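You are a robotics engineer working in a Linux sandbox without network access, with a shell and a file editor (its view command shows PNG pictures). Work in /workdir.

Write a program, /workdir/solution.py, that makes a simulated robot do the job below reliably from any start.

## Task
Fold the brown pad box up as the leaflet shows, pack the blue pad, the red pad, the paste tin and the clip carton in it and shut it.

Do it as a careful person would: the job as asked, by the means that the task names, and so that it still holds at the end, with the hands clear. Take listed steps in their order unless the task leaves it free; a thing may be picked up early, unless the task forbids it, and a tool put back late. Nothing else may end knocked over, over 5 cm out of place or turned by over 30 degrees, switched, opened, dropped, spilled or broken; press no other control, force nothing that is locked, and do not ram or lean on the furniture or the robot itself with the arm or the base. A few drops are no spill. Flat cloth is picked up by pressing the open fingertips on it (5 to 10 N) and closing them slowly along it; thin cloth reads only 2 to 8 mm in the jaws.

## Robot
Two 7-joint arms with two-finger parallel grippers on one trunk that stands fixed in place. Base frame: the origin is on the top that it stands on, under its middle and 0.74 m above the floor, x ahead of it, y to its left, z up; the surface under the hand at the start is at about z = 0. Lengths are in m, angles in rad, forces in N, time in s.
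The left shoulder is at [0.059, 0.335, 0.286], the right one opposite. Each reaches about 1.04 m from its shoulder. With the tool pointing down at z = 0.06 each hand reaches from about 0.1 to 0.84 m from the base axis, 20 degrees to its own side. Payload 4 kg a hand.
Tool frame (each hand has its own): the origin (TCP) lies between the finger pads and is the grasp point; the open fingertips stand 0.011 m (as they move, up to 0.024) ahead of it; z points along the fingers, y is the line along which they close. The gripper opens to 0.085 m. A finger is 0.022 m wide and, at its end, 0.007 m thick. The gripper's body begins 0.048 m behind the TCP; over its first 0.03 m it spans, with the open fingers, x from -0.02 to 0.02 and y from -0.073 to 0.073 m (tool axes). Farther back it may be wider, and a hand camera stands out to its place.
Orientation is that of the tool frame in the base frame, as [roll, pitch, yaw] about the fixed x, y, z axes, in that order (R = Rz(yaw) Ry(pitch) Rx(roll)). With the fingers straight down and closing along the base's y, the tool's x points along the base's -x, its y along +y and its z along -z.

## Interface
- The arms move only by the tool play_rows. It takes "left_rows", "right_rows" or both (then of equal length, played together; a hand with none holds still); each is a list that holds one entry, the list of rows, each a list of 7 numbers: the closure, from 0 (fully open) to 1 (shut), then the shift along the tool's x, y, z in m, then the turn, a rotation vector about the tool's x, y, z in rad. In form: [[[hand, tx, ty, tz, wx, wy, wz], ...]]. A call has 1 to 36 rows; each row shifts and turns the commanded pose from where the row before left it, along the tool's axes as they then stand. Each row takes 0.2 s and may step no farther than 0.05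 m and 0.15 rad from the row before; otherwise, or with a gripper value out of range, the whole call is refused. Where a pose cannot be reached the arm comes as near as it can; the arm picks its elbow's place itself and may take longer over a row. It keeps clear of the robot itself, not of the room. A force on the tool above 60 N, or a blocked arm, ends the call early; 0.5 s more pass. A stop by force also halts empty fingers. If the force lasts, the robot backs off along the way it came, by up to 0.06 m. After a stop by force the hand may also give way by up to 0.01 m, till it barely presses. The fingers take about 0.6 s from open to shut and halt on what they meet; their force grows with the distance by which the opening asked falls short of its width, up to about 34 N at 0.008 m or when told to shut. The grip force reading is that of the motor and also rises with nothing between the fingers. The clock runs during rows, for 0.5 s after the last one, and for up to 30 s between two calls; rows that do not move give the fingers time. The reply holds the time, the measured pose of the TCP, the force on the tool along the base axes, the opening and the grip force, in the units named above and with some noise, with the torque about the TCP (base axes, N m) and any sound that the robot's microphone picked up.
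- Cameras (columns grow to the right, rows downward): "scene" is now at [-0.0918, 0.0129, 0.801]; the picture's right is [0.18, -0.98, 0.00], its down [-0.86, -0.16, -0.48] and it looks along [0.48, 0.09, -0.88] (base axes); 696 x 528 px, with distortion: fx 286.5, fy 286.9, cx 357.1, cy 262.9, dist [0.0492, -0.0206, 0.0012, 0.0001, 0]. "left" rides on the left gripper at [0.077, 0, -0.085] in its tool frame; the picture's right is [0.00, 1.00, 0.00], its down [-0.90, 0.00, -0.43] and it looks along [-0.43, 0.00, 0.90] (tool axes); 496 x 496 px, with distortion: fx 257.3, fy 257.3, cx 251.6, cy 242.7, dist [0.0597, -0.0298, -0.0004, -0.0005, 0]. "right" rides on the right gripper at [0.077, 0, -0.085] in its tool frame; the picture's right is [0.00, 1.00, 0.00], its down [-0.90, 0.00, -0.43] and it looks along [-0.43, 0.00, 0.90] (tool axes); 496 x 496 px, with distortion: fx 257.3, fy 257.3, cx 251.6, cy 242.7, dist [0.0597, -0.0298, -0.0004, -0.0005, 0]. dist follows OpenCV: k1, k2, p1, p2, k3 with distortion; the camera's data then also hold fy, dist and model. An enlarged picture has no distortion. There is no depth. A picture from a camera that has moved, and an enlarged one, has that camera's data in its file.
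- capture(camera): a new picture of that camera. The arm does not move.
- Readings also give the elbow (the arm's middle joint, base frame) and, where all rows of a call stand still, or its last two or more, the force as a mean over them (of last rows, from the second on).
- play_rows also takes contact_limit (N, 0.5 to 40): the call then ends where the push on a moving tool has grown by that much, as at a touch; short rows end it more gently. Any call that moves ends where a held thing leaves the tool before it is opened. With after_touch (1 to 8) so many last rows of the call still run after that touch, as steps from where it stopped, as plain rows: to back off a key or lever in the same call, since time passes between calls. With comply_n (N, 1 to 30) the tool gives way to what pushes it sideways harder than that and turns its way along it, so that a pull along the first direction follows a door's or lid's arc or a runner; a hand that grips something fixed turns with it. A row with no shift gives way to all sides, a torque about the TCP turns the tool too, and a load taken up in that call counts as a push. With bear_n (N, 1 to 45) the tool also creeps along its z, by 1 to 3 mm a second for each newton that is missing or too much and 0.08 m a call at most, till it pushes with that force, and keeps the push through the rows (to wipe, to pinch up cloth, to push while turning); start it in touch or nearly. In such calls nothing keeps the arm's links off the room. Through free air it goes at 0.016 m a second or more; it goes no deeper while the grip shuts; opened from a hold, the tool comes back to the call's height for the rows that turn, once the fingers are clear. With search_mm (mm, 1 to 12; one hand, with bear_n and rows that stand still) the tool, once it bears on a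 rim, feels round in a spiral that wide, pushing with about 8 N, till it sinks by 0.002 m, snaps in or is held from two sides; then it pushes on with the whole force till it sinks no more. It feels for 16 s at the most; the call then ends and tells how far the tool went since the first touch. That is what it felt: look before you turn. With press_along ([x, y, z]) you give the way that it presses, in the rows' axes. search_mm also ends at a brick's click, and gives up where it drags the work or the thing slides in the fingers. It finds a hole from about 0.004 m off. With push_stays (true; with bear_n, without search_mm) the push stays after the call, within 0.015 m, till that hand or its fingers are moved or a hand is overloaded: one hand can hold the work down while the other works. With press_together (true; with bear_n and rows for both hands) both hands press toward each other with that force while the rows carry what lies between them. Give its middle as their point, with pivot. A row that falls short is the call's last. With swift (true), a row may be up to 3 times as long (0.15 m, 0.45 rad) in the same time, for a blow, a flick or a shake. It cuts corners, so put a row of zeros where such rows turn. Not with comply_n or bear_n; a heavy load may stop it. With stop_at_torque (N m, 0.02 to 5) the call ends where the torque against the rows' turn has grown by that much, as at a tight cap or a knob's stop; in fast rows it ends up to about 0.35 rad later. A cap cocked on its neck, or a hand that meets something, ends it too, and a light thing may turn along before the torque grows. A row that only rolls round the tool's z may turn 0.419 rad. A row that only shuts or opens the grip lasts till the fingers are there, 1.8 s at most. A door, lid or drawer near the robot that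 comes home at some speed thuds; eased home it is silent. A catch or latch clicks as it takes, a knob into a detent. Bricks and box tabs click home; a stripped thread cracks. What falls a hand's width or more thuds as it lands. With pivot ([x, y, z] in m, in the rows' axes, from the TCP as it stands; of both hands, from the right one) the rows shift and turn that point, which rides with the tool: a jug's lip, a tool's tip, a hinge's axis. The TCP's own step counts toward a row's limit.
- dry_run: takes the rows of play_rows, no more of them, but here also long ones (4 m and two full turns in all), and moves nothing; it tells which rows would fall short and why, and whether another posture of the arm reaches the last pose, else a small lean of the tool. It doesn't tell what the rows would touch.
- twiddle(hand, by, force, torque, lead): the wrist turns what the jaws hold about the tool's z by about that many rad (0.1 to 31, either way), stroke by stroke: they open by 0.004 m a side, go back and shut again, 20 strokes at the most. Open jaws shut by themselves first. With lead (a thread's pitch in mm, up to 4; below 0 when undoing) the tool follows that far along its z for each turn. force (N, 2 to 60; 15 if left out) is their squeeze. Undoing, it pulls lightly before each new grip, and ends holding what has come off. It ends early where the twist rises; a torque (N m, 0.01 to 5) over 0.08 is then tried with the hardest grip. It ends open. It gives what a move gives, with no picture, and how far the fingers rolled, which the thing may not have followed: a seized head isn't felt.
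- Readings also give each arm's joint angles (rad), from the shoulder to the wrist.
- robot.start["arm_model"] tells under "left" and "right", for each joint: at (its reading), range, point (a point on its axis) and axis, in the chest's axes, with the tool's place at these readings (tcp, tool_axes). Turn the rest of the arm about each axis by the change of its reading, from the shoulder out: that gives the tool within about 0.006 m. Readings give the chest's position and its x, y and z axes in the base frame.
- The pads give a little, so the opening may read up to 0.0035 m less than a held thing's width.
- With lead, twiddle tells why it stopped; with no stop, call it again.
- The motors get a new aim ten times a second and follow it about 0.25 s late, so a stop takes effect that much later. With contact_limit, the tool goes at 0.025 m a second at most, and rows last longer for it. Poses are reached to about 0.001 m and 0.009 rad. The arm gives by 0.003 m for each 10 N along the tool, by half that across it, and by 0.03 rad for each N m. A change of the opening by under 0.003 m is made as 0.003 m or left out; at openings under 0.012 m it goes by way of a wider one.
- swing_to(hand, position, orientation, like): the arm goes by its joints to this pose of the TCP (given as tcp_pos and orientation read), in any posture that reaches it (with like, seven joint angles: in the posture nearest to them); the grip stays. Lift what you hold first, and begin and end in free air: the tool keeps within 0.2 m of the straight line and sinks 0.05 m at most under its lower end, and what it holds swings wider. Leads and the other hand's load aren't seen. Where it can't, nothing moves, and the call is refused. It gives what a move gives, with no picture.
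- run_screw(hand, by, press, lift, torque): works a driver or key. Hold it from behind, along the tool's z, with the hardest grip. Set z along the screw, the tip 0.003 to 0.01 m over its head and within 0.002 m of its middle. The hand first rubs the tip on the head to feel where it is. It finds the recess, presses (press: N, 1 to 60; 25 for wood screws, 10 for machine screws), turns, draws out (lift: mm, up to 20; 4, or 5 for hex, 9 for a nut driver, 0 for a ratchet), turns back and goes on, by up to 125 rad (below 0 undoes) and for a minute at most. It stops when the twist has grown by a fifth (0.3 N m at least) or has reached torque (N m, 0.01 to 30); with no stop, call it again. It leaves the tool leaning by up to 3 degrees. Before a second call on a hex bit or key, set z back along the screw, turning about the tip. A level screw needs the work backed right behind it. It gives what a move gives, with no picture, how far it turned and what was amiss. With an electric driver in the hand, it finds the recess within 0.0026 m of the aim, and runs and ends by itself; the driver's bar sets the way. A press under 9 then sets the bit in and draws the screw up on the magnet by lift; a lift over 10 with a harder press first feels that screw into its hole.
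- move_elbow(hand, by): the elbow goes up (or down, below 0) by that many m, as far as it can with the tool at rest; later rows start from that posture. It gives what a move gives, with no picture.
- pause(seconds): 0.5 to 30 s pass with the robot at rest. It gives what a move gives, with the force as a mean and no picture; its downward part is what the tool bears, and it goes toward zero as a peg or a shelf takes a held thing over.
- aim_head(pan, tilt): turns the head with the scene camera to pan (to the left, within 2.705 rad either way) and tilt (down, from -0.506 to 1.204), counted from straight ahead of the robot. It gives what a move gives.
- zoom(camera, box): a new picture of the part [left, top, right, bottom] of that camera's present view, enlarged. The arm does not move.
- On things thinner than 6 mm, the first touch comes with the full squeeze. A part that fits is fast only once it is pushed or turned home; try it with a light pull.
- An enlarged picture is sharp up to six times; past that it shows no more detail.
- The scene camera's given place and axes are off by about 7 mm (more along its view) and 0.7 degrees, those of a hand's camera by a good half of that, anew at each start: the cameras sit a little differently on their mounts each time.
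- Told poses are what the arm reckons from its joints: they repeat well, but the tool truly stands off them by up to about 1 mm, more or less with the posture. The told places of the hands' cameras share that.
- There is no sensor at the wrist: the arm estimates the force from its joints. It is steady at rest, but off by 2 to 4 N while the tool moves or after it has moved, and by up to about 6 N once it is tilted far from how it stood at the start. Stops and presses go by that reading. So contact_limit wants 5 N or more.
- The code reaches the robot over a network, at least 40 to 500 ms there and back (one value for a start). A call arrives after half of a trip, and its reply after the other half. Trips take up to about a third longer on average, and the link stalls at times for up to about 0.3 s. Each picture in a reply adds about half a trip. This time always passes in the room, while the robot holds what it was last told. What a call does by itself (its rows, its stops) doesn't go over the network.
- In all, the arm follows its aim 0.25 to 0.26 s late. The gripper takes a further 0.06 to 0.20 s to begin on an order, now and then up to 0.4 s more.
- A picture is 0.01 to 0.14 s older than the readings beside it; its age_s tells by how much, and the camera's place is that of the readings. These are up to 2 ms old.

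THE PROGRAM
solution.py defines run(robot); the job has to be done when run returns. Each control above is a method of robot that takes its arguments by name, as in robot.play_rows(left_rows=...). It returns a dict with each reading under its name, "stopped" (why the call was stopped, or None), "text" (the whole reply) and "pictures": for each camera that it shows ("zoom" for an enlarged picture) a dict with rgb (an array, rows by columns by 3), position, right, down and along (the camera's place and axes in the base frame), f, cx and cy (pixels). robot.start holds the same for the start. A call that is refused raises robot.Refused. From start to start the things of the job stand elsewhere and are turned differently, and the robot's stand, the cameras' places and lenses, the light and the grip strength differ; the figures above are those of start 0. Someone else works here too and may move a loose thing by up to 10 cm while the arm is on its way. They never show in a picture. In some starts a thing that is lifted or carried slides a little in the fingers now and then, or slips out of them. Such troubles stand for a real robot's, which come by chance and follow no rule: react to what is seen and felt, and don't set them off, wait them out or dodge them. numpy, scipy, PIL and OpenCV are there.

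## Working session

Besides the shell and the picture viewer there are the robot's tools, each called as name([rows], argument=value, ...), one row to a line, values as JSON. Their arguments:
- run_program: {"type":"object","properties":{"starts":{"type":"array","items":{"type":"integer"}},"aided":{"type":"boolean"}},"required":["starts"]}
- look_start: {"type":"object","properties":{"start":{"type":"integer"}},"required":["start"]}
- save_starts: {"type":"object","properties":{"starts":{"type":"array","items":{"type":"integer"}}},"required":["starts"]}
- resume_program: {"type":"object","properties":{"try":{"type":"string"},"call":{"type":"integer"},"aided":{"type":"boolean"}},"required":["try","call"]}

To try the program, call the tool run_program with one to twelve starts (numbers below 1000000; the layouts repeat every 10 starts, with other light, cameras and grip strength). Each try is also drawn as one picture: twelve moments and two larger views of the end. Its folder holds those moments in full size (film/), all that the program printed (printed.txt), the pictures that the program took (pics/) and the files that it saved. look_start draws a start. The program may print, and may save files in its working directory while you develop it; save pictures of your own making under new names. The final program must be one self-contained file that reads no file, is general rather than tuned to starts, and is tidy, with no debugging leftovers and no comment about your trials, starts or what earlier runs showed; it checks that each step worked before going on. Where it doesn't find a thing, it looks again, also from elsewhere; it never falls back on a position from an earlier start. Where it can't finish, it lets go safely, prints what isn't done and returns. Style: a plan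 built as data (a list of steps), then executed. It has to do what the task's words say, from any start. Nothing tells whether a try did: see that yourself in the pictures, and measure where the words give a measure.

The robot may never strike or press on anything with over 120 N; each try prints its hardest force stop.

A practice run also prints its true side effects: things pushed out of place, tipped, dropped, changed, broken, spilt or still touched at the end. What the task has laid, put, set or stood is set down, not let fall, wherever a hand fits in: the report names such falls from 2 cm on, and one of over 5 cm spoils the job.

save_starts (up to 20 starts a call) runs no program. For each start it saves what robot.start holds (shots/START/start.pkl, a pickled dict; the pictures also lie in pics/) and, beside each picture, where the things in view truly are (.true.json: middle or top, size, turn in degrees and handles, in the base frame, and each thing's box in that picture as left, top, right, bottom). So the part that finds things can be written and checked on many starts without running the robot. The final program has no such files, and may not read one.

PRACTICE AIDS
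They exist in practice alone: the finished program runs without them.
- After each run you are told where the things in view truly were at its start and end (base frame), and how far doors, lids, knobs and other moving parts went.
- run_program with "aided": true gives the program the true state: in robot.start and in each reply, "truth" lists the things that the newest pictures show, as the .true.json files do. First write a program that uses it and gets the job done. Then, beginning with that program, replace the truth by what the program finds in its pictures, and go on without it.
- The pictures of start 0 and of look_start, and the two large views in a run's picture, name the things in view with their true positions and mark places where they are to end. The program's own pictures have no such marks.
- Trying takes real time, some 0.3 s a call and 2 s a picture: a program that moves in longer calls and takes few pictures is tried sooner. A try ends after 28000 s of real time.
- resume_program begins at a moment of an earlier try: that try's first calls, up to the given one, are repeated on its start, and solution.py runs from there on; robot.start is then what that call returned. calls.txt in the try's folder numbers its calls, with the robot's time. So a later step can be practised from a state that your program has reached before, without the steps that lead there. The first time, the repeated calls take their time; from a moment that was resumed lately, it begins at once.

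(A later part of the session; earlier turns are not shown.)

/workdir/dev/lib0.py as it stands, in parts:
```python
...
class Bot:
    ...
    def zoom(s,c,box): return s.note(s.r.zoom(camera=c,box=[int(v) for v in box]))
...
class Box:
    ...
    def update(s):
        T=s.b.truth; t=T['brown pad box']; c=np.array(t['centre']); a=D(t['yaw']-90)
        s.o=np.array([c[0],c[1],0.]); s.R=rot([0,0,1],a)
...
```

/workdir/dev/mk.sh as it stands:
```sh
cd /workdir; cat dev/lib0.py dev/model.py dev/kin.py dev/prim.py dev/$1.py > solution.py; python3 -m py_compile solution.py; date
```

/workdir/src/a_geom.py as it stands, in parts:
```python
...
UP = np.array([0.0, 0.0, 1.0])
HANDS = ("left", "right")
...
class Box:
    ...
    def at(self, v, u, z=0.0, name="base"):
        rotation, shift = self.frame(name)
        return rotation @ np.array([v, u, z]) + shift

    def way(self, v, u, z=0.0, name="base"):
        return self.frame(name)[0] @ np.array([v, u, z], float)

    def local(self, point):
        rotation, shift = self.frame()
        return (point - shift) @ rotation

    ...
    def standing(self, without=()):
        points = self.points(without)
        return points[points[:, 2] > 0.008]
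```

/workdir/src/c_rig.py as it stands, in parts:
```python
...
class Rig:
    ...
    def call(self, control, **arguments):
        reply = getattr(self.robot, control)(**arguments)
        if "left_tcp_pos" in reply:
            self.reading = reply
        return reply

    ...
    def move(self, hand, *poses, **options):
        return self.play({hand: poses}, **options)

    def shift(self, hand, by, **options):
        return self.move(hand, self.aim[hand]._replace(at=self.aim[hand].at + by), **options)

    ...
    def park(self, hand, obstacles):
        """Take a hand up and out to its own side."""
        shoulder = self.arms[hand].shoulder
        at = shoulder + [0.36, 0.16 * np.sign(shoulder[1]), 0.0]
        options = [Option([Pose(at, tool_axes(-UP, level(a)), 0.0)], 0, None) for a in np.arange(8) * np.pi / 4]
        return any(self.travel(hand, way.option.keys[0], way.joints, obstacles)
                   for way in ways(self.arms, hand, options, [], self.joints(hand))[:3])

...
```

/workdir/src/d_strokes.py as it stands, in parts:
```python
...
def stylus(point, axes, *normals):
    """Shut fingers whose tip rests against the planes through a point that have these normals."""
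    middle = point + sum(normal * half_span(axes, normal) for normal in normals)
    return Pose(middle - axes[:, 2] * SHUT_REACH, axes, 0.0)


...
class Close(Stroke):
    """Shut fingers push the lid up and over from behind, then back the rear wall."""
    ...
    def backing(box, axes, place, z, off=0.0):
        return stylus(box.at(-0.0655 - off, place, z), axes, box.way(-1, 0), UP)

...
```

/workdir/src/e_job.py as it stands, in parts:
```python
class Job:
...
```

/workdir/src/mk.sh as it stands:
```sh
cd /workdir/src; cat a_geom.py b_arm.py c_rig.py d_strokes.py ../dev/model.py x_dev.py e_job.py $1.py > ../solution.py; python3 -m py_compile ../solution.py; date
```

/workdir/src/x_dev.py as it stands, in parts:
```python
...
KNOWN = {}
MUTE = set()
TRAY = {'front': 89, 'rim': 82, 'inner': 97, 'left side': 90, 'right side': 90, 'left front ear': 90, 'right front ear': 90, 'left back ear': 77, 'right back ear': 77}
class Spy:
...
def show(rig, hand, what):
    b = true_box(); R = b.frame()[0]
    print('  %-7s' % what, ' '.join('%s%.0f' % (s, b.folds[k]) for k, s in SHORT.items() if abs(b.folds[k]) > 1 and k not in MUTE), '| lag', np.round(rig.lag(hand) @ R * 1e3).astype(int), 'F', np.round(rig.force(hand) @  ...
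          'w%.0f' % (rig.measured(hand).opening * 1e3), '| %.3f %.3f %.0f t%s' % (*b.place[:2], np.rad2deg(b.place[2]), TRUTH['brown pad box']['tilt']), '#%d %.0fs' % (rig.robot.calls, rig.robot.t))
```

resume_program(try="036_start0", call=353, aided=true)

```text
start 0: the program ran to its end; ended at 731 s after 40 calls; force stops 0; side effects: none; picture: runs/039_start0/film.png
truly, at the start (base frame, m): brown pad box middle [0.308, -0.007, 0.002], turned 77.0 degrees; blue pad middle [0.428, 0.268, 0.021], turned 95.0 degrees; brown pad box inside top [0.307, -0.006, 0.003], turned 77.0 degrees; red pad middle [0.351, 0.264, 0.021], turned 90.0 degrees; paste tin middle [0.272, 0.261, 0.023], turned 101.0 degrees; clip carton middle [0.197, 0.257, 0.023], turned 97.0 degrees; brown pad box front wall middle [0.392, -0.026, 0.002], turned to -0.0 degrees (shut 90.0, open 0.0); brown pad box wall top middle [0.416, -0.032, 0.002], turned to -0.0 degrees (shut 90.0, open 0.0); brown pad box inner wall middle [0.44, -0.038, 0.002], turned to -0.0 degrees (shut 90.0, open 0.0); brown pad box right front ear middle [0.426, 0.11, 0.002], turned to -0.0 degrees (shut 90.0, open 0.0); brown pad box left front ear middle [0.362, -0.164, 0.002], turned to -0.0 degrees (shut 90.0, open 0.0); brown pad box right side middle [0.341, 0.13, 0.002], turned to 0.0 degrees (shut 90.0, open 0.0); brown pad box back wall middle [0.225, 0.013, 0.002], turned to -0.0 degrees (shut 90.0, open 0.0); brown pad box left side middle [0.276, -0.143, 0.002], turned to 0.0 degrees (shut 90.0, open 0.0); brown pad box right back ear middle [0.258, 0.15, 0.002], turned to 0.0 degrees (shut 90.0, open 0.0); brown pad box left back ear middle [0.193, -0.124, 0.002], turned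 to 0.0 degrees (shut 90.0, open 0.0)
truly, at the end (base frame, m): brown pad box middle [0.398, -0.022, 0.002], turned 93.0 degrees; paste tin middle [0.298, 0.251, 0.023], turned 112.0 degrees; beige shorts middle [0.222, -0.629, 0.036], its own corners (two of the hem, then the upper outer ends) [[0.272, -0.641, 0.001], [0.266, -0.524, 0.001], [0.156, -0.511, 0.004], [0.134, -0.66, 0.002]], the middle of its top edge [0.202, -0.553, 0.001], 17% lying open; pad kit board middle [0.31, 0.275, 0.006], turned 93.0 degrees; brown pad box left lid wing middle [0.342, -0.137, 0.093], turned to 97.1 degrees (shut 90.0, open 0.0); brown pad box left side middle [0.405, -0.141, 0.023], turned to 88.8 degrees (shut 90.0, open 0.0)
truly, parts that move: brown pad box front wall turns from 90 (shut) to 0 (open) degrees: -0 at the start, -0 to 89.4 on the way, 89.4 at the end; brown pad box wall top turns from 90 (shut) to 0 (open) degrees: -0 at the start, -0 to 81.2 on the way, 81.2 at the end; brown pad box inner wall turns from 90 (shut) to 0 (open) degrees: -0 at the start, -0 to 98.1 on the way, 97.7 at the end; brown pad box right front ear turns from 90 (shut) to 0 (open) degrees: -0 at the start, -0 to 89.8 on the way, 89.5 at the end; brown pad box left front ear turns from 90 (shut) to 0 (open) degrees: -0 at the start, -0 to -0 on the way, -0 at the end; brown pad box right side turns from 90 (shut) to 0 (open) degrees: 0 at the start, 0 to 88.5 on the way, 88.5 at the end; brown pad box back wall turns from 90 (shut) to 0 (open) degrees: -0 at the start, -0 to 90.7 on the way, 51.5 at the end; brown pad box left side turns from 90 (shut) to 0 (open) degrees: 0 at the start, 0 to 88.8 on the way, 88.8 at the end
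1.383023255284565 0.03377581298351288 left z[ 0.17  0.   -0.98] x[-1.   0.  -0.2] 0 c0.5 right z[-0.5   0.   -0.87] x[-0. -1.  0.] 0 c0.9
   swing off like by 0.23 [ 0.972 -0.003 -0.569  2.424  0.293  0.859  0.592] [ 1.202 -0.011 -0.342  2.431  0.288  0.858  0.597]
  stop    B32 L4 T41 | lag [0 0 1] F [ 2 -1  1] w0 | 0.394 -0.022 3 t0 #9 648s
  behind  B32 L4 T41 | lag [0 0 0] F [ 0 -1  0] w0 | 0.394 -0.022 3 t0 #10 650s
  phi60   B32 L8 T41 | lag [0 0 0] F [-1 -1  0] w0 | 0.394 -0.022 3 t0 #11 652s
  phi90   B82 L13 T41 | lag [0 1 0] F [-1  0  0] w0 | 0.394 -0.022 3 t0 #12 654s
  phi120  B91 L30 T41 | lag [0 0 1] F [-1 -1  3] w0 | 0.394 -0.022 3 t0 #13 655s
  phi140  B91 L49 T40 | lag [1 1 1] F [1 0 5] w0 | 0.394 -0.022 3 t0 #15 659s
  phi152  B91 L60 T40 | lag [1 0 2] F [ 0 -1  3] w0 | 0.394 -0.022 3 t0 #16 660s
  on tuck B89 L65 T49 | lag [0 0 1] F [0 0 1] w32 | 0.394 -0.022 3 t0 #17 664s
  off lid B89 L65 T49 | lag [0 0 0] F [ 0 -1  0] w0 | 0.394 -0.022 3 t0 #18 667s
  backed  B91 L64 T49 | lag [-2  0  0] F [-4 -2  1] w0 | 0.394 -0.022 3 t0 #19 668s
  L64T70  B90 L65 T61 | lag [2 0 2] F [ 4 -2  3] w33 | 0.394 -0.022 3 t0 #20 670s
  L65T85  B87 L69 T73 | lag [3 0 3] F [ 7 -1  3] w33 | 0.394 -0.022 3 t0 #21 671s
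  L66T98  B85 L72 T83 | lag [4 0 3] F [7 1 3] w33 | 0.394 -0.022 3 t0 #22 672s
  L70T99  B85 L76 T87 | lag [4 0 3] F [ 8 -1  2] w33 | 0.394 -0.022 3 t0 #23 673s
  L75T97  B85 L78 T87 | lag [4 0 5] F [ 5 -2  6] w33 | 0.394 -0.022 3 t0 #24 674s
  z0.018  B87 L78 T71 | lag [0 1 5] F [0 0 6] w34 | 0.398 -0.022 3 t0 #25 676s
   STOP stopped in row 2 (right hand): the held thing left the tool; the commanded pose is now the measured one
  z0.012  B88 L84 T52 | lag [0 0 0] F [ 2 -1  0] w32 | 0.398 -0.022 3 t0 #26 677s
  z0.006  B89 L86 T38 | lag [0 0 1] F [ 1 -1  2] w32 | 0.398 -0.022 3 t0 #27 678s
  z0.000  B91 L86 T26 | lag [0 0 4] F [-3 -2  9] w33 | 0.398 -0.022 3 t0 #28 679s
  z-0.004 B91 L87 T18 | lag [-3  0  5] F [-6 -3 12] w34 | 0.398 -0.022 3 t0 #29 680s
  off     B91 L87 T16 | lag [0 1 0] F [ 2  0 -1] w0 | 0.398 -0.022 3 t0 #30 682s
  up      B87 L77 T33 | lag [0 0 0] F [-1 -1 -1] w32 | 0.398 -0.022 3 t0 #31 684s
  wait    B59 L51 T34 | lag [-1  0  0] F [ 0 -1 -2] w32 | 0.398 -0.022 3 t0 #33 696s
  wait    B59 L51 T34 | lag [-1  0  0] F [ 0 -1 -2] w32 | 0.398 -0.022 3 t0 #34 707s
  wait    B59 L51 T34 | lag [-1  0  0] F [-1 -1 -2] w32 | 0.398 -0.022 3 t0 #35 717s
```

```bash
cd /workdir/src; cat > m4.py <<'E'
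def run(robot):
    KNOWN.update(TRAY); MUTE.update(TRAY); MUTE.update(['left wing', 'right wing']); KNOWN.update({'back': 88, 'lid': 79, 'tuck': 104, 'left wing': 97, 'right wing': 97})
    robot = Spy(robot); robot.capture(camera='scene'); robot.capture(camera='left'); robot.capture(camera='right')
    job = Job(robot); rig, box = job.rig, job.box
    A, B = sorted(HANDS, key=lambda h: box.local(rig.aim[h].at)[0])
    show(rig, B, 'start')
    rig.shift(B, box.way(0.001, 0)); show(rig, B, 'relax')
    axes = rig.aim[A].axes
    rig.move(A, Close.backing(box, axes, 0, 0.028, 0.006), Close.backing(box, axes, 0, 0.075, 0.006), stylus(box.at(-0.01, 0, 0.075), axes, UP), stylus(box.at(-0.01, 0, 0.056), axes, UP)); show(rig, A, 'over')
    rig.shift(B, box.way(0.03, 0, 0.005)); show(rig, B, 'away')
    for z in (0.051, 0.046, 0.043):
        rig.move(A, stylus(box.at(-0.01, 0, z), axes, UP), step=0.004); show(rig, A, 'z%.3f' % z)
    rig.shift(A, UP * 0.01, step=0.003); show(rig, A, 'up')
    rig.shift(A, UP * 0.1); show(rig, A, 'up')
    for k in range(3):
        rig.call('pause', seconds=10); show(rig, B, 'wait')
    for h in HANDS: job.rig.park(h, job.box.standing())
    robot.zoom(camera='scene', box=[310,170,460,320])
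E
sh mk.sh m4; sed -n '380,384p' ../runs/037_start0/calls.txt
```

```text
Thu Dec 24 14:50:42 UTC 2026
380 680.8 s play_rows
381 681.9 s play_rows
382 682.8 s play_rows
383 684.8 s play_rows
384 685.9 s play_rows
```

resume_program(try="037_start0", call=382, aided=true)

```text
start 0: the program ran to its end; ended at 734 s after 18 calls; force stops 0; side effects: none; picture: runs/040_start0/film.png
truly, at the start (base frame, m): brown pad box middle [0.308, -0.007, 0.002], turned 77.0 degrees; blue pad middle [0.428, 0.268, 0.021], turned 95.0 degrees; brown pad box inside top [0.307, -0.006, 0.003], turned 77.0 degrees; red pad middle [0.351, 0.264, 0.021], turned 90.0 degrees; paste tin middle [0.272, 0.261, 0.023], turned 101.0 degrees; clip carton middle [0.197, 0.257, 0.023], turned 97.0 degrees; brown pad box front wall middle [0.392, -0.026, 0.002], turned to -0.0 degrees (shut 90.0, open 0.0); brown pad box wall top middle [0.416, -0.032, 0.002], turned to -0.0 degrees (shut 90.0, open 0.0); brown pad box inner wall middle [0.44, -0.038, 0.002], turned to -0.0 degrees (shut 90.0, open 0.0); brown pad box right front ear middle [0.426, 0.11, 0.002], turned to -0.0 degrees (shut 90.0, open 0.0); brown pad box left front ear middle [0.362, -0.164, 0.002], turned to -0.0 degrees (shut 90.0, open 0.0); brown pad box right side middle [0.341, 0.13, 0.002], turned to 0.0 degrees (shut 90.0, open 0.0); brown pad box back wall middle [0.225, 0.013, 0.002], turned to -0.0 degrees (shut 90.0, open 0.0); brown pad box left side middle [0.276, -0.143, 0.002], turned to 0.0 degrees (shut 90.0, open 0.0); brown pad box right back ear middle [0.258, 0.15, 0.002], turned to 0.0 degrees (shut 90.0, open 0.0); brown pad box left back ear middle [0.193, -0.124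, 0.002], turned to 0.0 degrees (shut 90.0, open 0.0)
truly, at the end (base frame, m): brown pad box middle [0.397, -0.022, 0.002], turned 93.0 degrees; paste tin middle [0.298, 0.251, 0.023], turned 112.0 degrees; beige shorts middle [0.222, -0.629, 0.036], its own corners (two of the hem, then the upper outer ends) [[0.272, -0.641, 0.001], [0.266, -0.524, 0.001], [0.156, -0.511, 0.004], [0.134, -0.66, 0.002]], the middle of its top edge [0.202, -0.553, 0.001], 17% lying open; pad kit board middle [0.31, 0.275, 0.006], turned 93.0 degrees; brown pad box left lid wing middle [0.335, -0.138, 0.094], turned to 97.2 degrees (shut 90.0, open 0.0); brown pad box left side middle [0.404, -0.141, 0.023], turned to 88.7 degrees (shut 90.0, open 0.0)
truly, parts that move: brown pad box front wall turns from 90 (shut) to 0 (open) degrees: -0 at the start, -0 to 89.4 on the way, 89.4 at the end; brown pad box wall top turns from 90 (shut) to 0 (open) degrees: -0 at the start, -0 to 81 on the way, 81 at the end; brown pad box inner wall turns from 90 (shut) to 0 (open) degrees: -0 at the start, -0 to 98.1 on the way, 98 at the end; brown pad box right front ear turns from 90 (shut) to 0 (open) degrees: -0 at the start, -0 to -0 on the way, -0 at the end; brown pad box left front ear turns from 90 (shut) to 0 (open) degrees: -0 at the start, -0 to -0 on the way, -0 at the end; brown pad box right side turns from 90 (shut) to 0 (open) degrees: 0 at the start, 0 to 88.7 on the way, 88.7 at the end; brown pad box back wall turns from 90 (shut) to 0 (open) degrees: -0 at the start, -0 to 90.6 on the way, 81.3 at the end; brown pad box left side turns from 90 (shut) to 0 (open) degrees: 0 at the start, 0 to 88.7 on the way, 88.7 at the end
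  start   B91 L70 T59 | lag [0 0 0] F [-1  0  0] w0 | 0.397 -0.022 3 t0 #3 682s
  relax   B91 L70 T59 | lag [0 0 0] F [-2  0  1] w0 | 0.397 -0.022 3 t0 #4 684s
  over    B90 L76 T59 | lag [-3 -2  4] F [-8  0  7] w0 | 0.397 -0.022 3 t0 #5 686s
  away    B90 L79 T59 | lag [ 0 -1 -1] F [-2  0  0] w0 | 0.397 -0.022 3 t0 #6 687s
  z0.051  B90 L83 T52 | lag [1 0 2] F [3 0 4] w0 | 0.397 -0.022 3 t0 #7 688s
  z0.046  B90 L84 T40 | lag [1 0 5] F [ 0  2 11] w0 | 0.397 -0.022 3 t0 #8 689s
  z0.043  B91 L85 T34 | lag [1 0 6] F [ 0  3 13] w0 | 0.397 -0.022 3 t0 #9 690s
  up      B90 L83 T47 | lag [0 0 0] F [0 0 2] w0 | 0.397 -0.022 3 t0 #10 692s
  up      B83 L68 T52 | lag [-1  0  0] F [-1 -3  0] w0 | 0.397 -0.022 3 t0 #11 693s
  wait    B83 L68 T52 | lag [ 0 -1 -1] F [-2  0  0] w0 | 0.397 -0.022 3 t0 #12 704s
  wait    B83 L68 T53 | lag [ 0 -1 -1] F [-2  0  0] w0 | 0.397 -0.022 3 t0 #13 714s
  wait    B83 L67 T53 | lag [ 0 -1 -1] F [-2  0  0] w0 | 0.397 -0.022 3 t0 #14 725s
```

```bash
cd /workdir; ls; ls src dev runs | head -120; wc -l src/*.py
```

```text
__pycache__
dev
pics
runs
shots
solution.py
src
start0
dev:
e1.py
e2.py
e3.py
e4.py
e5.py
e6.py
e7.py
e8.py
e9.py
fake.py
kin.py
lib0.py
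m.png
maps.py
mk.sh
model.py
mont.py
prim.py
scenes.png
t.py
vis.py

runs:
002_start6
003_start8
004_start8
005_start4
006_start4
007_start4
008_start4
009_start4
010_start4
011_start4
012_start4
013_start4
014_start7
015_start4
016_start4
017_start0
018_start0
019_start0
020_start0
021_start0
022_start0
022_start6
023_start0
024_start0
025_start0
026_start0
027_start0
027_start6
028_start0
029_start0
030_start0
031_start0
032_start0
033_start0
034_start0
035_start0
036_start0
037_start0
038_start0
039_start0
040_start0

src:
a_geom.py
b_arm.py
c_rig.py
d_strokes.py
e_job.py
m1.py
m2.py
m3.py
m4.py
mk.sh
x_dev.py
  163 src/a_geom.py
  205 src/b_arm.py
  192 src/c_rig.py
  415 src/d_strokes.py
  207 src/e_job.py
   14 src/m1.py
   14 src/m2.py
    7 src/m3.py
   18 src/m4.py
   53 src/x_dev.py
 1288 total
```

```bash
cd /workdir/src; cat a_geom.py b_arm.py
```

```text
"""Fold a die-cut mailer box, pack it and shut it with two arms."""
import itertools
from collections import namedtuple

import cv2
import numpy as np
from scipy.spatial.transform import Rotation

# ---------------------------------------------------------------- geometry

UP = np.array([0.0, 0.0, 1.0])
HANDS = ("left", "right")
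OTHER = {"left": "right", "right": "left"}
rad = np.deg2rad
norm = np.linalg.norm


class Failed(Exception):
    """A step could not be done."""


def unit(v):
    v = np.asarray(v, float)
    return v / np.maximum(norm(v, axis=-1, keepdims=True), 1e-12)


def turn(axis, angle):
    return Rotation.from_rotvec(unit(axis) * angle).as_matrix()


def wrap(angle):
    return (angle + np.pi) % (2 * np.pi) - np.pi


def tool_axes(z, x):
    """Orientation with the fingers along z and the camera's side toward x."""
    z = unit(z)
    x = unit(x - z * (x @ z))
    return np.column_stack([x, np.cross(z, x), z])


def leaning(toward, degrees, camera):
    """Fingers down, the wrist tipped toward a level direction."""
    upright = tool_axes(-UP, camera)
    return turn(np.cross(UP, toward), rad(degrees)) @ upright


def level(angle):
    return np.array([np.cos(angle), np.sin(angle), 0.0])


def to_segment(points, a, b):
    along = np.clip((points - a) @ (b - a) / ((b - a) @ (b - a)), 0, 1)
    return norm(points - a - along[..., None] * (b - a), axis=-1)


def gap(centres, radii, others, other_radii):
    """Smallest gap between each set of spheres (..., n, 3) and some other spheres (m, 3)."""
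    if not len(others):
        return np.full(centres.shape[:-2], 1.0)
    a, b = centres.reshape(-1, 3).astype(np.float32), others.astype(np.float32)
    square = (a * a).sum(1)[:, None] + (b * b).sum(1) - 2 * a @ b.T
    nearest = (np.sqrt(np.maximum(square, 0)) - np.float32(other_radii)).min(1)
    return (nearest.reshape(centres.shape[:-1]) - radii).min(-1)


def fill(outline, step):
    """Points along a convex outline and on a grid inside it."""
    outline = np.asarray(outline, float)
    points = [np.linspace(a, b, int(norm(b - a) / step) + 1, endpoint=False)
              for a, b in zip(outline, np.roll(outline, -1, 0))]
    low, high = outline.min(0), outline.max(0)
    axes = [np.linspace(a, b, int((b - a) / step) + 2)[1:-1] for a, b in zip(low, high)]
    points.append(np.array(list(itertools.product(*axes))).reshape(-1, 2))
    return np.vstack(points)


# ---------------------------------------------------------------- the box
# Flat coordinates of the blank: v toward the front wall, u to the left, from the middle of the base.

CARD = 0.003
Panel = namedtuple("Panel", "parent hinge out outline")


def strip(v0, u0, v1, u1):
    return [(v0, -u0), (v1, -u1), (v1, u1), (v0, u0)]


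def blank_panels():
    panels = {
        "base": Panel(None, (0, 0), (1, 0), strip(-0.064, 0.119, 0.064, 0.119)),
        "front": Panel("base", (0.064, 0), (1, 0), strip(0.064, 0.12, 0.1075, 0.12)),
        "rim": Panel("front", (0.1075, 0), (1, 0), strip(0.1075, 0.116, 0.1137, 0.116)),
        "inner": Panel("rim", (0.1137, 0), (1, 0), strip(0.1137, 0.116, 0.1545, 0.113)),
        "back": Panel("base", (-0.064, 0), (-1, 0), strip(-0.064, 0.119, -0.107, 0.119)),
        "lid": Panel("back", (-0.107, 0), (-1, 0), strip(-0.107, 0.1145, -0.2245, 0.1145)),
        "tuck": Panel("lid", (-0.2245, 0), (-1, 0), strip(-0.2245, 0.109, -0.259, 0.098)),
    }
    for name, s in (("left", 1), ("right", -1)):
        def mirrored(*corners):
            return [(v, s * u) for v, u in corners]
        side = name + " side"
        panels[side] = Panel("base", (0, s * 0.119), (0, s), mirrored(
            (-0.061, 0.119), (0.061, 0.119), (0.061, 0.161), (-0.061, 0.161)))
        panels[name + " front ear"] = Panel(side, (0.061, s * 0.119), (1, 0), mirrored(
            (0.061, 0.122), (0.116, 0.122), (0.116, 0.15), (0.096, 0.1595), (0.061, 0.1595)))
        panels[name + " back ear"] = Panel(side, (-0.061, s * 0.119), (-1, 0), mirrored(
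            (-0.061, 0.122), (-0.1105, 0.122), (-0.1105, 0.15), (-0.09, 0.1595), (-0.061, 0.1595)))
        panels[name + " wing"] = Panel("lid", (-0.1775, s * 0.1145), (0, s), mirrored(
            (-0.112, 0.1145), (-0.217, 0.1145), (-0.204, 0.1495), (-0.151, 0.1495)))
    return panels


PANELS = blank_panels()
PANEL_POINTS = {name: fill(panel.outline, 0.02) for name, panel in PANELS.items()}


class Box:
    """Where the box lies (x, y, heading of its front) and how far each crease is folded, in degrees."""

    def __init__(self, place, folds=None):
        self.place = np.array(place, float)
        self.folds = dict(dict.fromkeys(PANELS, 0.0), **(folds or {}))

    def moved(self, place):
        return Box(place, self.folds)

    def folded(self, folds):
        return Box(self.place, dict(self.folds, **folds))

    def frame(self, name="base"):
        """Rotation and shift that take a panel's flat coordinates to the robot's base frame."""
        panel = PANELS[name]
        if panel.parent is None:
            return turn(UP, self.place[2]), np.array([self.place[0], self.place[1], 0.0])
        rotation, shift = self.frame(panel.parent)
        hinge = np.array([*panel.hinge, CARD / 2])
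        fold = turn(np.cross([*panel.out, 0], UP), rad(self.folds[name]))
        return rotation @ fold, shift + rotation @ (hinge - fold @ hinge)

    def at(self, v, u, z=0.0, name="base"):
        rotation, shift = self.frame(name)
        return rotation @ np.array([v, u, z]) + shift

    def way(self, v, u, z=0.0, name="base"):
        return self.frame(name)[0] @ np.array([v, u, z], float)

    def local(self, point):
        rotation, shift = self.frame()
        return (point - shift) @ rotation

    def spread(self, name, flat, z=CARD / 2):
        rotation, shift = self.frame(name)
        return np.column_stack([flat, np.full(len(flat), z)]) @ rotation.T + shift

    def points(self, without=()):
        return np.vstack([self.spread(name, flat) for name, flat in PANEL_POINTS.items() if name not in without])

    def standing(self, without=()):
        points = self.points(without)
        return points[points[:, 2] > 0.008]


# ---------------------------------------------------------------- the robot's shape

FINGER_HALF_WIDTH, FINGER_THICKNESS, SHUT_REACH = 0.011, 0.0065, 0.024
FULL_OPENING = 0.085
Pose = namedtuple("Pose", "at axes opening")

# Capsules (end, end, radius) round the camera mast with its foot, bracket and head.
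MAST = [((0, 0, 0.1), (-0.1, 0, 0.75), 0.03), ((0, 0, 0), (0, 0, 0.045), 0.048),
        ((-0.09, 0, 0.085), (0.058, 0, 0.085), 0.022), ((-0.1, -0.03, 0.8), (-0.1, 0.03, 0.8), 0.08)]
MAST = [(np.array(a, float), np.array(b, float), r) for a, b, r in MAST]


def closure(opening):
    return float(np.interp(opening, [0, 0.0211, 0.0419, 0.0643, 0.085], [1, 0.75, 0.5, 0.25, 0]))


def reach(opening):
    """How far the fingertips stand ahead of the TCP."""
    return np.sqrt(0.0572 ** 2 - (opening / 2 - 0.0063) ** 2) - 0.033


def hand_spheres(opening):
    """Centres (tool frame) and radii; the first FINGERTIPS of them may touch the work."""
    w, tip = opening / 2, reach(opening)
    rows = [(0, s * (w + y), tip - z, r) for y, z, r in ((0.002, 0.01, 0.01), (0.005, 0.028, 0.012)) for s in (1, -1)]
    rows += [(0, s * (w * 0.95 + 0.017), tip - 0.052, 0.017) for s in (1, -1)]
    rows += [(0, s * (w * 0.25 + 0.04), -0.062, 0.022) for s in (1, -1)]
    rows += [(0, 0, -0.07, 0.025), (0, 0, -0.11, 0.04), (0.077, 0, -0.095, 0.025)]
    rows += [(0.055, s * 0.022, -0.165, 0.028) for s in (1, -1)]
    rows += [(0, 0, z, 0.045) for z in (-0.16, -0.21, -0.26, -0.31)]
    rows = np.array(rows)
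    return rows[:, :3], rows[:, 3]


FINGERTIPS = 4
LINK_RADII = np.array([0.052] * 7 + [0.047] * 4)


def about(axis, angles):
    """Rotations about one axis by many angles."""
    k = np.cross(np.eye(3), axis)
    angles = angles[..., None, None]
    return np.eye(3) + np.sin(angles) * k + (1 - np.cos(angles)) * (k @ k)


class Arm:
    """Kinematics of one arm, for many postures at once."""

    def __init__(self, model, chest):
        self.readings = np.array(model["at"])
        self.axes = unit(model["axis"])
        self.points = np.array(model["point"]) + chest
        self.tcp = np.array(model["tcp"]) + chest
        self.tool = Rotation.from_matrix(np.array(model["tool_axes"]).T).as_matrix()
        self.low, self.high = np.array(model["range"]).T
        tcp, self.upright_tool, points, axes = self.forward(np.zeros(7))
        self.signs = np.sign(axes[:, 1] + axes[:, 2])
        self.shoulder = np.array([points[0, 0], points[0, 1], points[1, 2]])
        self.upper, self.fore, self.hand = np.diff([points[1, 2], points[3, 2], points[5, 2], tcp[2]])
        self.column = (self.shoulder * [1, 1, 0], self.shoulder, 0.07)

    def forward(self, joints):
        rotation, shift = np.eye(3), np.zeros(joints.shape[:-1] + (3,))
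        points, axes = [], []
        for j in range(7):
            points.append(rotation @ self.points[j] + shift)
            axes.append(rotation @ self.axes[j] + 0 * shift)
            rotation = rotation @ about(self.axes[j], joints[..., j] - self.readings[j])
            shift = points[-1] - rotation @ self.points[j]
        return rotation @ self.tcp + shift, rotation @ self.tool, np.stack(points, -2), np.stack(axes, -2)

    def elbow(self, wrist, swivel):
        """The elbow's place, swung out of the upright plane, and the room left in its bend."""
        span = norm(wrist - self.shoulder, axis=-1, keepdims=True)
        along = (wrist - self.shoulder) / span
        across = unit(np.cross(along, UP))
        cosine = (span ** 2 - self.upper ** 2 - self.fore ** 2) / (2 * self.upper * self.fore)
        bend = np.arccos(np.clip(cosine[..., 0], -1, 1))
        ahead = (span ** 2 + self.upper ** 2 - self.fore ** 2) / (2 * span)
        aside = np.sqrt(np.maximum(self.upper ** 2 - ahead ** 2, 1e-6))
        out = np.cross(across, along) * np.cos(swivel) + across * np.sin(swivel)
        return self.shoulder + along * ahead + out * aside, np.minimum(bend - 0.4, self.high[3] - bend)

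    def inverse(self, elbow, wrist, axes):
        """Joint angles for both ways of bending the wrist, stacked on a new first axis."""
        upper, fore = unit(elbow - self.shoulder), unit(wrist - elbow)
        hinge = unit(np.cross(upper, fore))
        q1 = np.arctan2(upper[..., 1], upper[..., 0])
        q2 = np.arccos(np.clip(upper[..., 2], -1, 1))
        side = np.stack([-np.sin(q1), np.cos(q1), 0 * q1], -1)
        q3 = np.arctan2((np.cross(side, hinge) * upper).sum(-1), (side * hinge).sum(-1))
        q4 = np.arccos(np.clip((upper * fore).sum(-1), -1, 1))
        rest = np.stack([np.cross(hinge, fore), hinge, fore], -2) @ axes @ self.upright_tool.T
        q5 = np.arctan2(rest[..., 1, 2], rest[..., 0, 2])
        q6 = np.arccos(np.clip(rest[..., 2, 2], -1, 1))
        q7 = np.arctan2(rest[..., 2, 1], -rest[..., 2, 0])
        both = [np.stack([q1, q2, q3, q4, q5 + flip, q6 * np.cos(flip), q7 + flip], -1) for flip in (0, np.pi)]
        return wrap(np.array(both) * self.signs)

    def links(self, elbow, wrist):
        """Sphere centres along the upper arm and the forearm."""
        upper = [self.shoulder + (elbow - self.shoulder) * f for f in np.linspace(0.2, 1, 7)]
        fore = [elbow + (wrist - elbow) * f for f in (0.2, 0.4, 0.6, 0.8)]
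        return np.stack(upper + fore, -2)

    def spheres(self, joints, opening):
        tcp, axes, points, _ = self.forward(joints)
        offsets, radii = hand_spheres(opening)
        hand = tcp[..., None, :] + offsets @ np.swapaxes(axes, -1, -2)
        links = self.links(points[..., 3, :], points[..., 5, :])
        return np.concatenate([hand, links], -2), np.concatenate([radii, LINK_RADII])


# ---------------------------------------------------------------- choosing how to do a stroke

SWIVELS = rad(np.array([0, -20, 20, -40, 40, -60, 60, -80, 80]))
HOVER = 0.1
ENOUGH = 0.025
Way = namedtuple("Way", "hand option cost joints centres radii")


class Option(namedtuple("Option", "keys cost detail")):
    """One way of placing a hand for a stroke: its key poses, a penalty, and what is needed to make it."""


def hovering(pose, height=HOVER):
    """The pose raised so that the fingertips are at least that high."""
    tip = pose.at[2] + pose.axes[2, 2] * reach(pose.opening) - abs(pose.axes[2, 1]) * pose.opening / 2
    return pose._replace(at=pose.at + UP * max(height - tip, 0.0))


def tightness(clearance):
    return np.where(clearance < 0, np.inf, 3 * np.maximum(1 - clearance / ENOUGH, 0) ** 2)


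def to_capsules(centres, radii, capsules):
    return np.min([(to_segment(centres, a, b) - radii).min(-1) - r for a, b, r in capsules], 0)


def ways(arms, hand, options, obstacles, now=None, keep=2):
    """The options that this hand can carry out, with postures, the best first.

    obstacles holds, for each key pose, the points that the hand must keep off and whether its tips may touch them.
    """
    arm = arms[hand]
    fixed = MAST + [arms[OTHER[hand]].column]
    at = np.array([[key.at for key in option.keys] for option in options])
    axes = np.array([[key.axes for key in option.keys] for option in options])
    shapes = [hand_spheres(key.opening) for key in options[0].keys]
    radii = shapes[0][1]
    centres = at[:, :, None] + np.array([shape[0] for shape in shapes]) @ np.swapaxes(axes, -1, -2)
    wrist = at - axes[..., 2] * arm.hand
    clear = to_capsules(centres, radii, fixed + [arm.column]).min(1)
    clear = np.minimum(clear, (centres[..., 2] - radii)[..., FINGERTIPS:].min((1, 2)))
    alive = np.flatnonzero((clear > 0) & (arm.elbow(wrist, 0.0)[1].min(1) > 0.04))
    for k, (points, touching) in enumerate(obstacles):
        first = FINGERTIPS if touching else 0
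        room = gap(centres[alive, k, first:], radii[first:], points, 0.002)
        clear[alive] = np.minimum(clear[alive], room * 2)
    alive = alive[clear[alive] > 0]
    if not len(alive):
        return []
    wrist, axes = wrist[alive, None], axes[alive, None]
    elbow, _ = arm.elbow(wrist, SWIVELS[:, None, None])
    links = arm.links(elbow, wrist)
    room = np.minimum(to_capsules(links, LINK_RADII, fixed).min(-1), links[..., 2].min((-1, -2)) - 0.12)
    joints = arm.inverse(elbow, wrist, axes)
    joints[..., 1:, :] = joints[..., :1, :] + np.cumsum(wrap(np.diff(joints, axis=-2)), -2)
    margin = np.minimum(joints - arm.low, arm.high - joints).min((-1, -2))
    cost = (np.array([options[i].cost for i in alive])[:, None] + tightness(np.minimum(clear[alive, None], room))
            + 0.3 * np.abs(SWIVELS) + np.where(margin < 0.04, np.inf, 1.5 * np.maximum(1 - margin / 0.3, 0) ** 2)
            + np.abs(np.diff(joints, axis=-2)).max((-1, -2), initial=0.8) - 0.8)
    if now is not None:
        cost = cost + 0.12 * np.abs(joints[..., 0, :] - now).max(-1)
    found = []
    for n, i in enumerate(alive):
        best = cost[:, n].min(0)
        for s in np.argsort(best)[:keep]:
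            if np.isfinite(best[s]):
                body = np.concatenate([centres[i], links[n, s]], -2)
                start = joints[cost[:, n, s].argmin(), n, s, 0]
                found.append(Way(hand, options[i], best[s], start, body, np.concatenate([radii, LINK_RADII])))
    return sorted(found, key=lambda way: way.cost)


def pairs(workers, helpers, mismatch, count=1, limit=60):
    """The cheapest (cost, worker, helper) in which the two arms keep clear of each other."""
    found = []
    if not helpers:
        return found
    bodies = np.array([helper.centres[-1] for helper in helpers])
    costs = np.array([helper.cost for helper in helpers])
    spots = np.array([helper.option.detail[1] for helper in helpers])
    for worker in workers[:limit // 3] + workers[limit // 3::max(1, 3 * len(workers) // (2 * limit))]:
        if len(found) >= count and worker.cost + costs.min() >= found[count - 1][0]:
            break
        swept = worker.centres.reshape(-1, 3)
        room = gap(bodies, helpers[0].radii, swept, np.resize(worker.radii, len(swept)))
        total = costs + tightness(room - 0.01) + mismatch(worker.option.detail[1], spots)
        best = total.argmin()
        if np.isfinite(total[best]):
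            found = sorted(found + [(worker.cost + total[best], worker, helpers[best])], key=lambda pair: pair[0])
    return found[:count]
```

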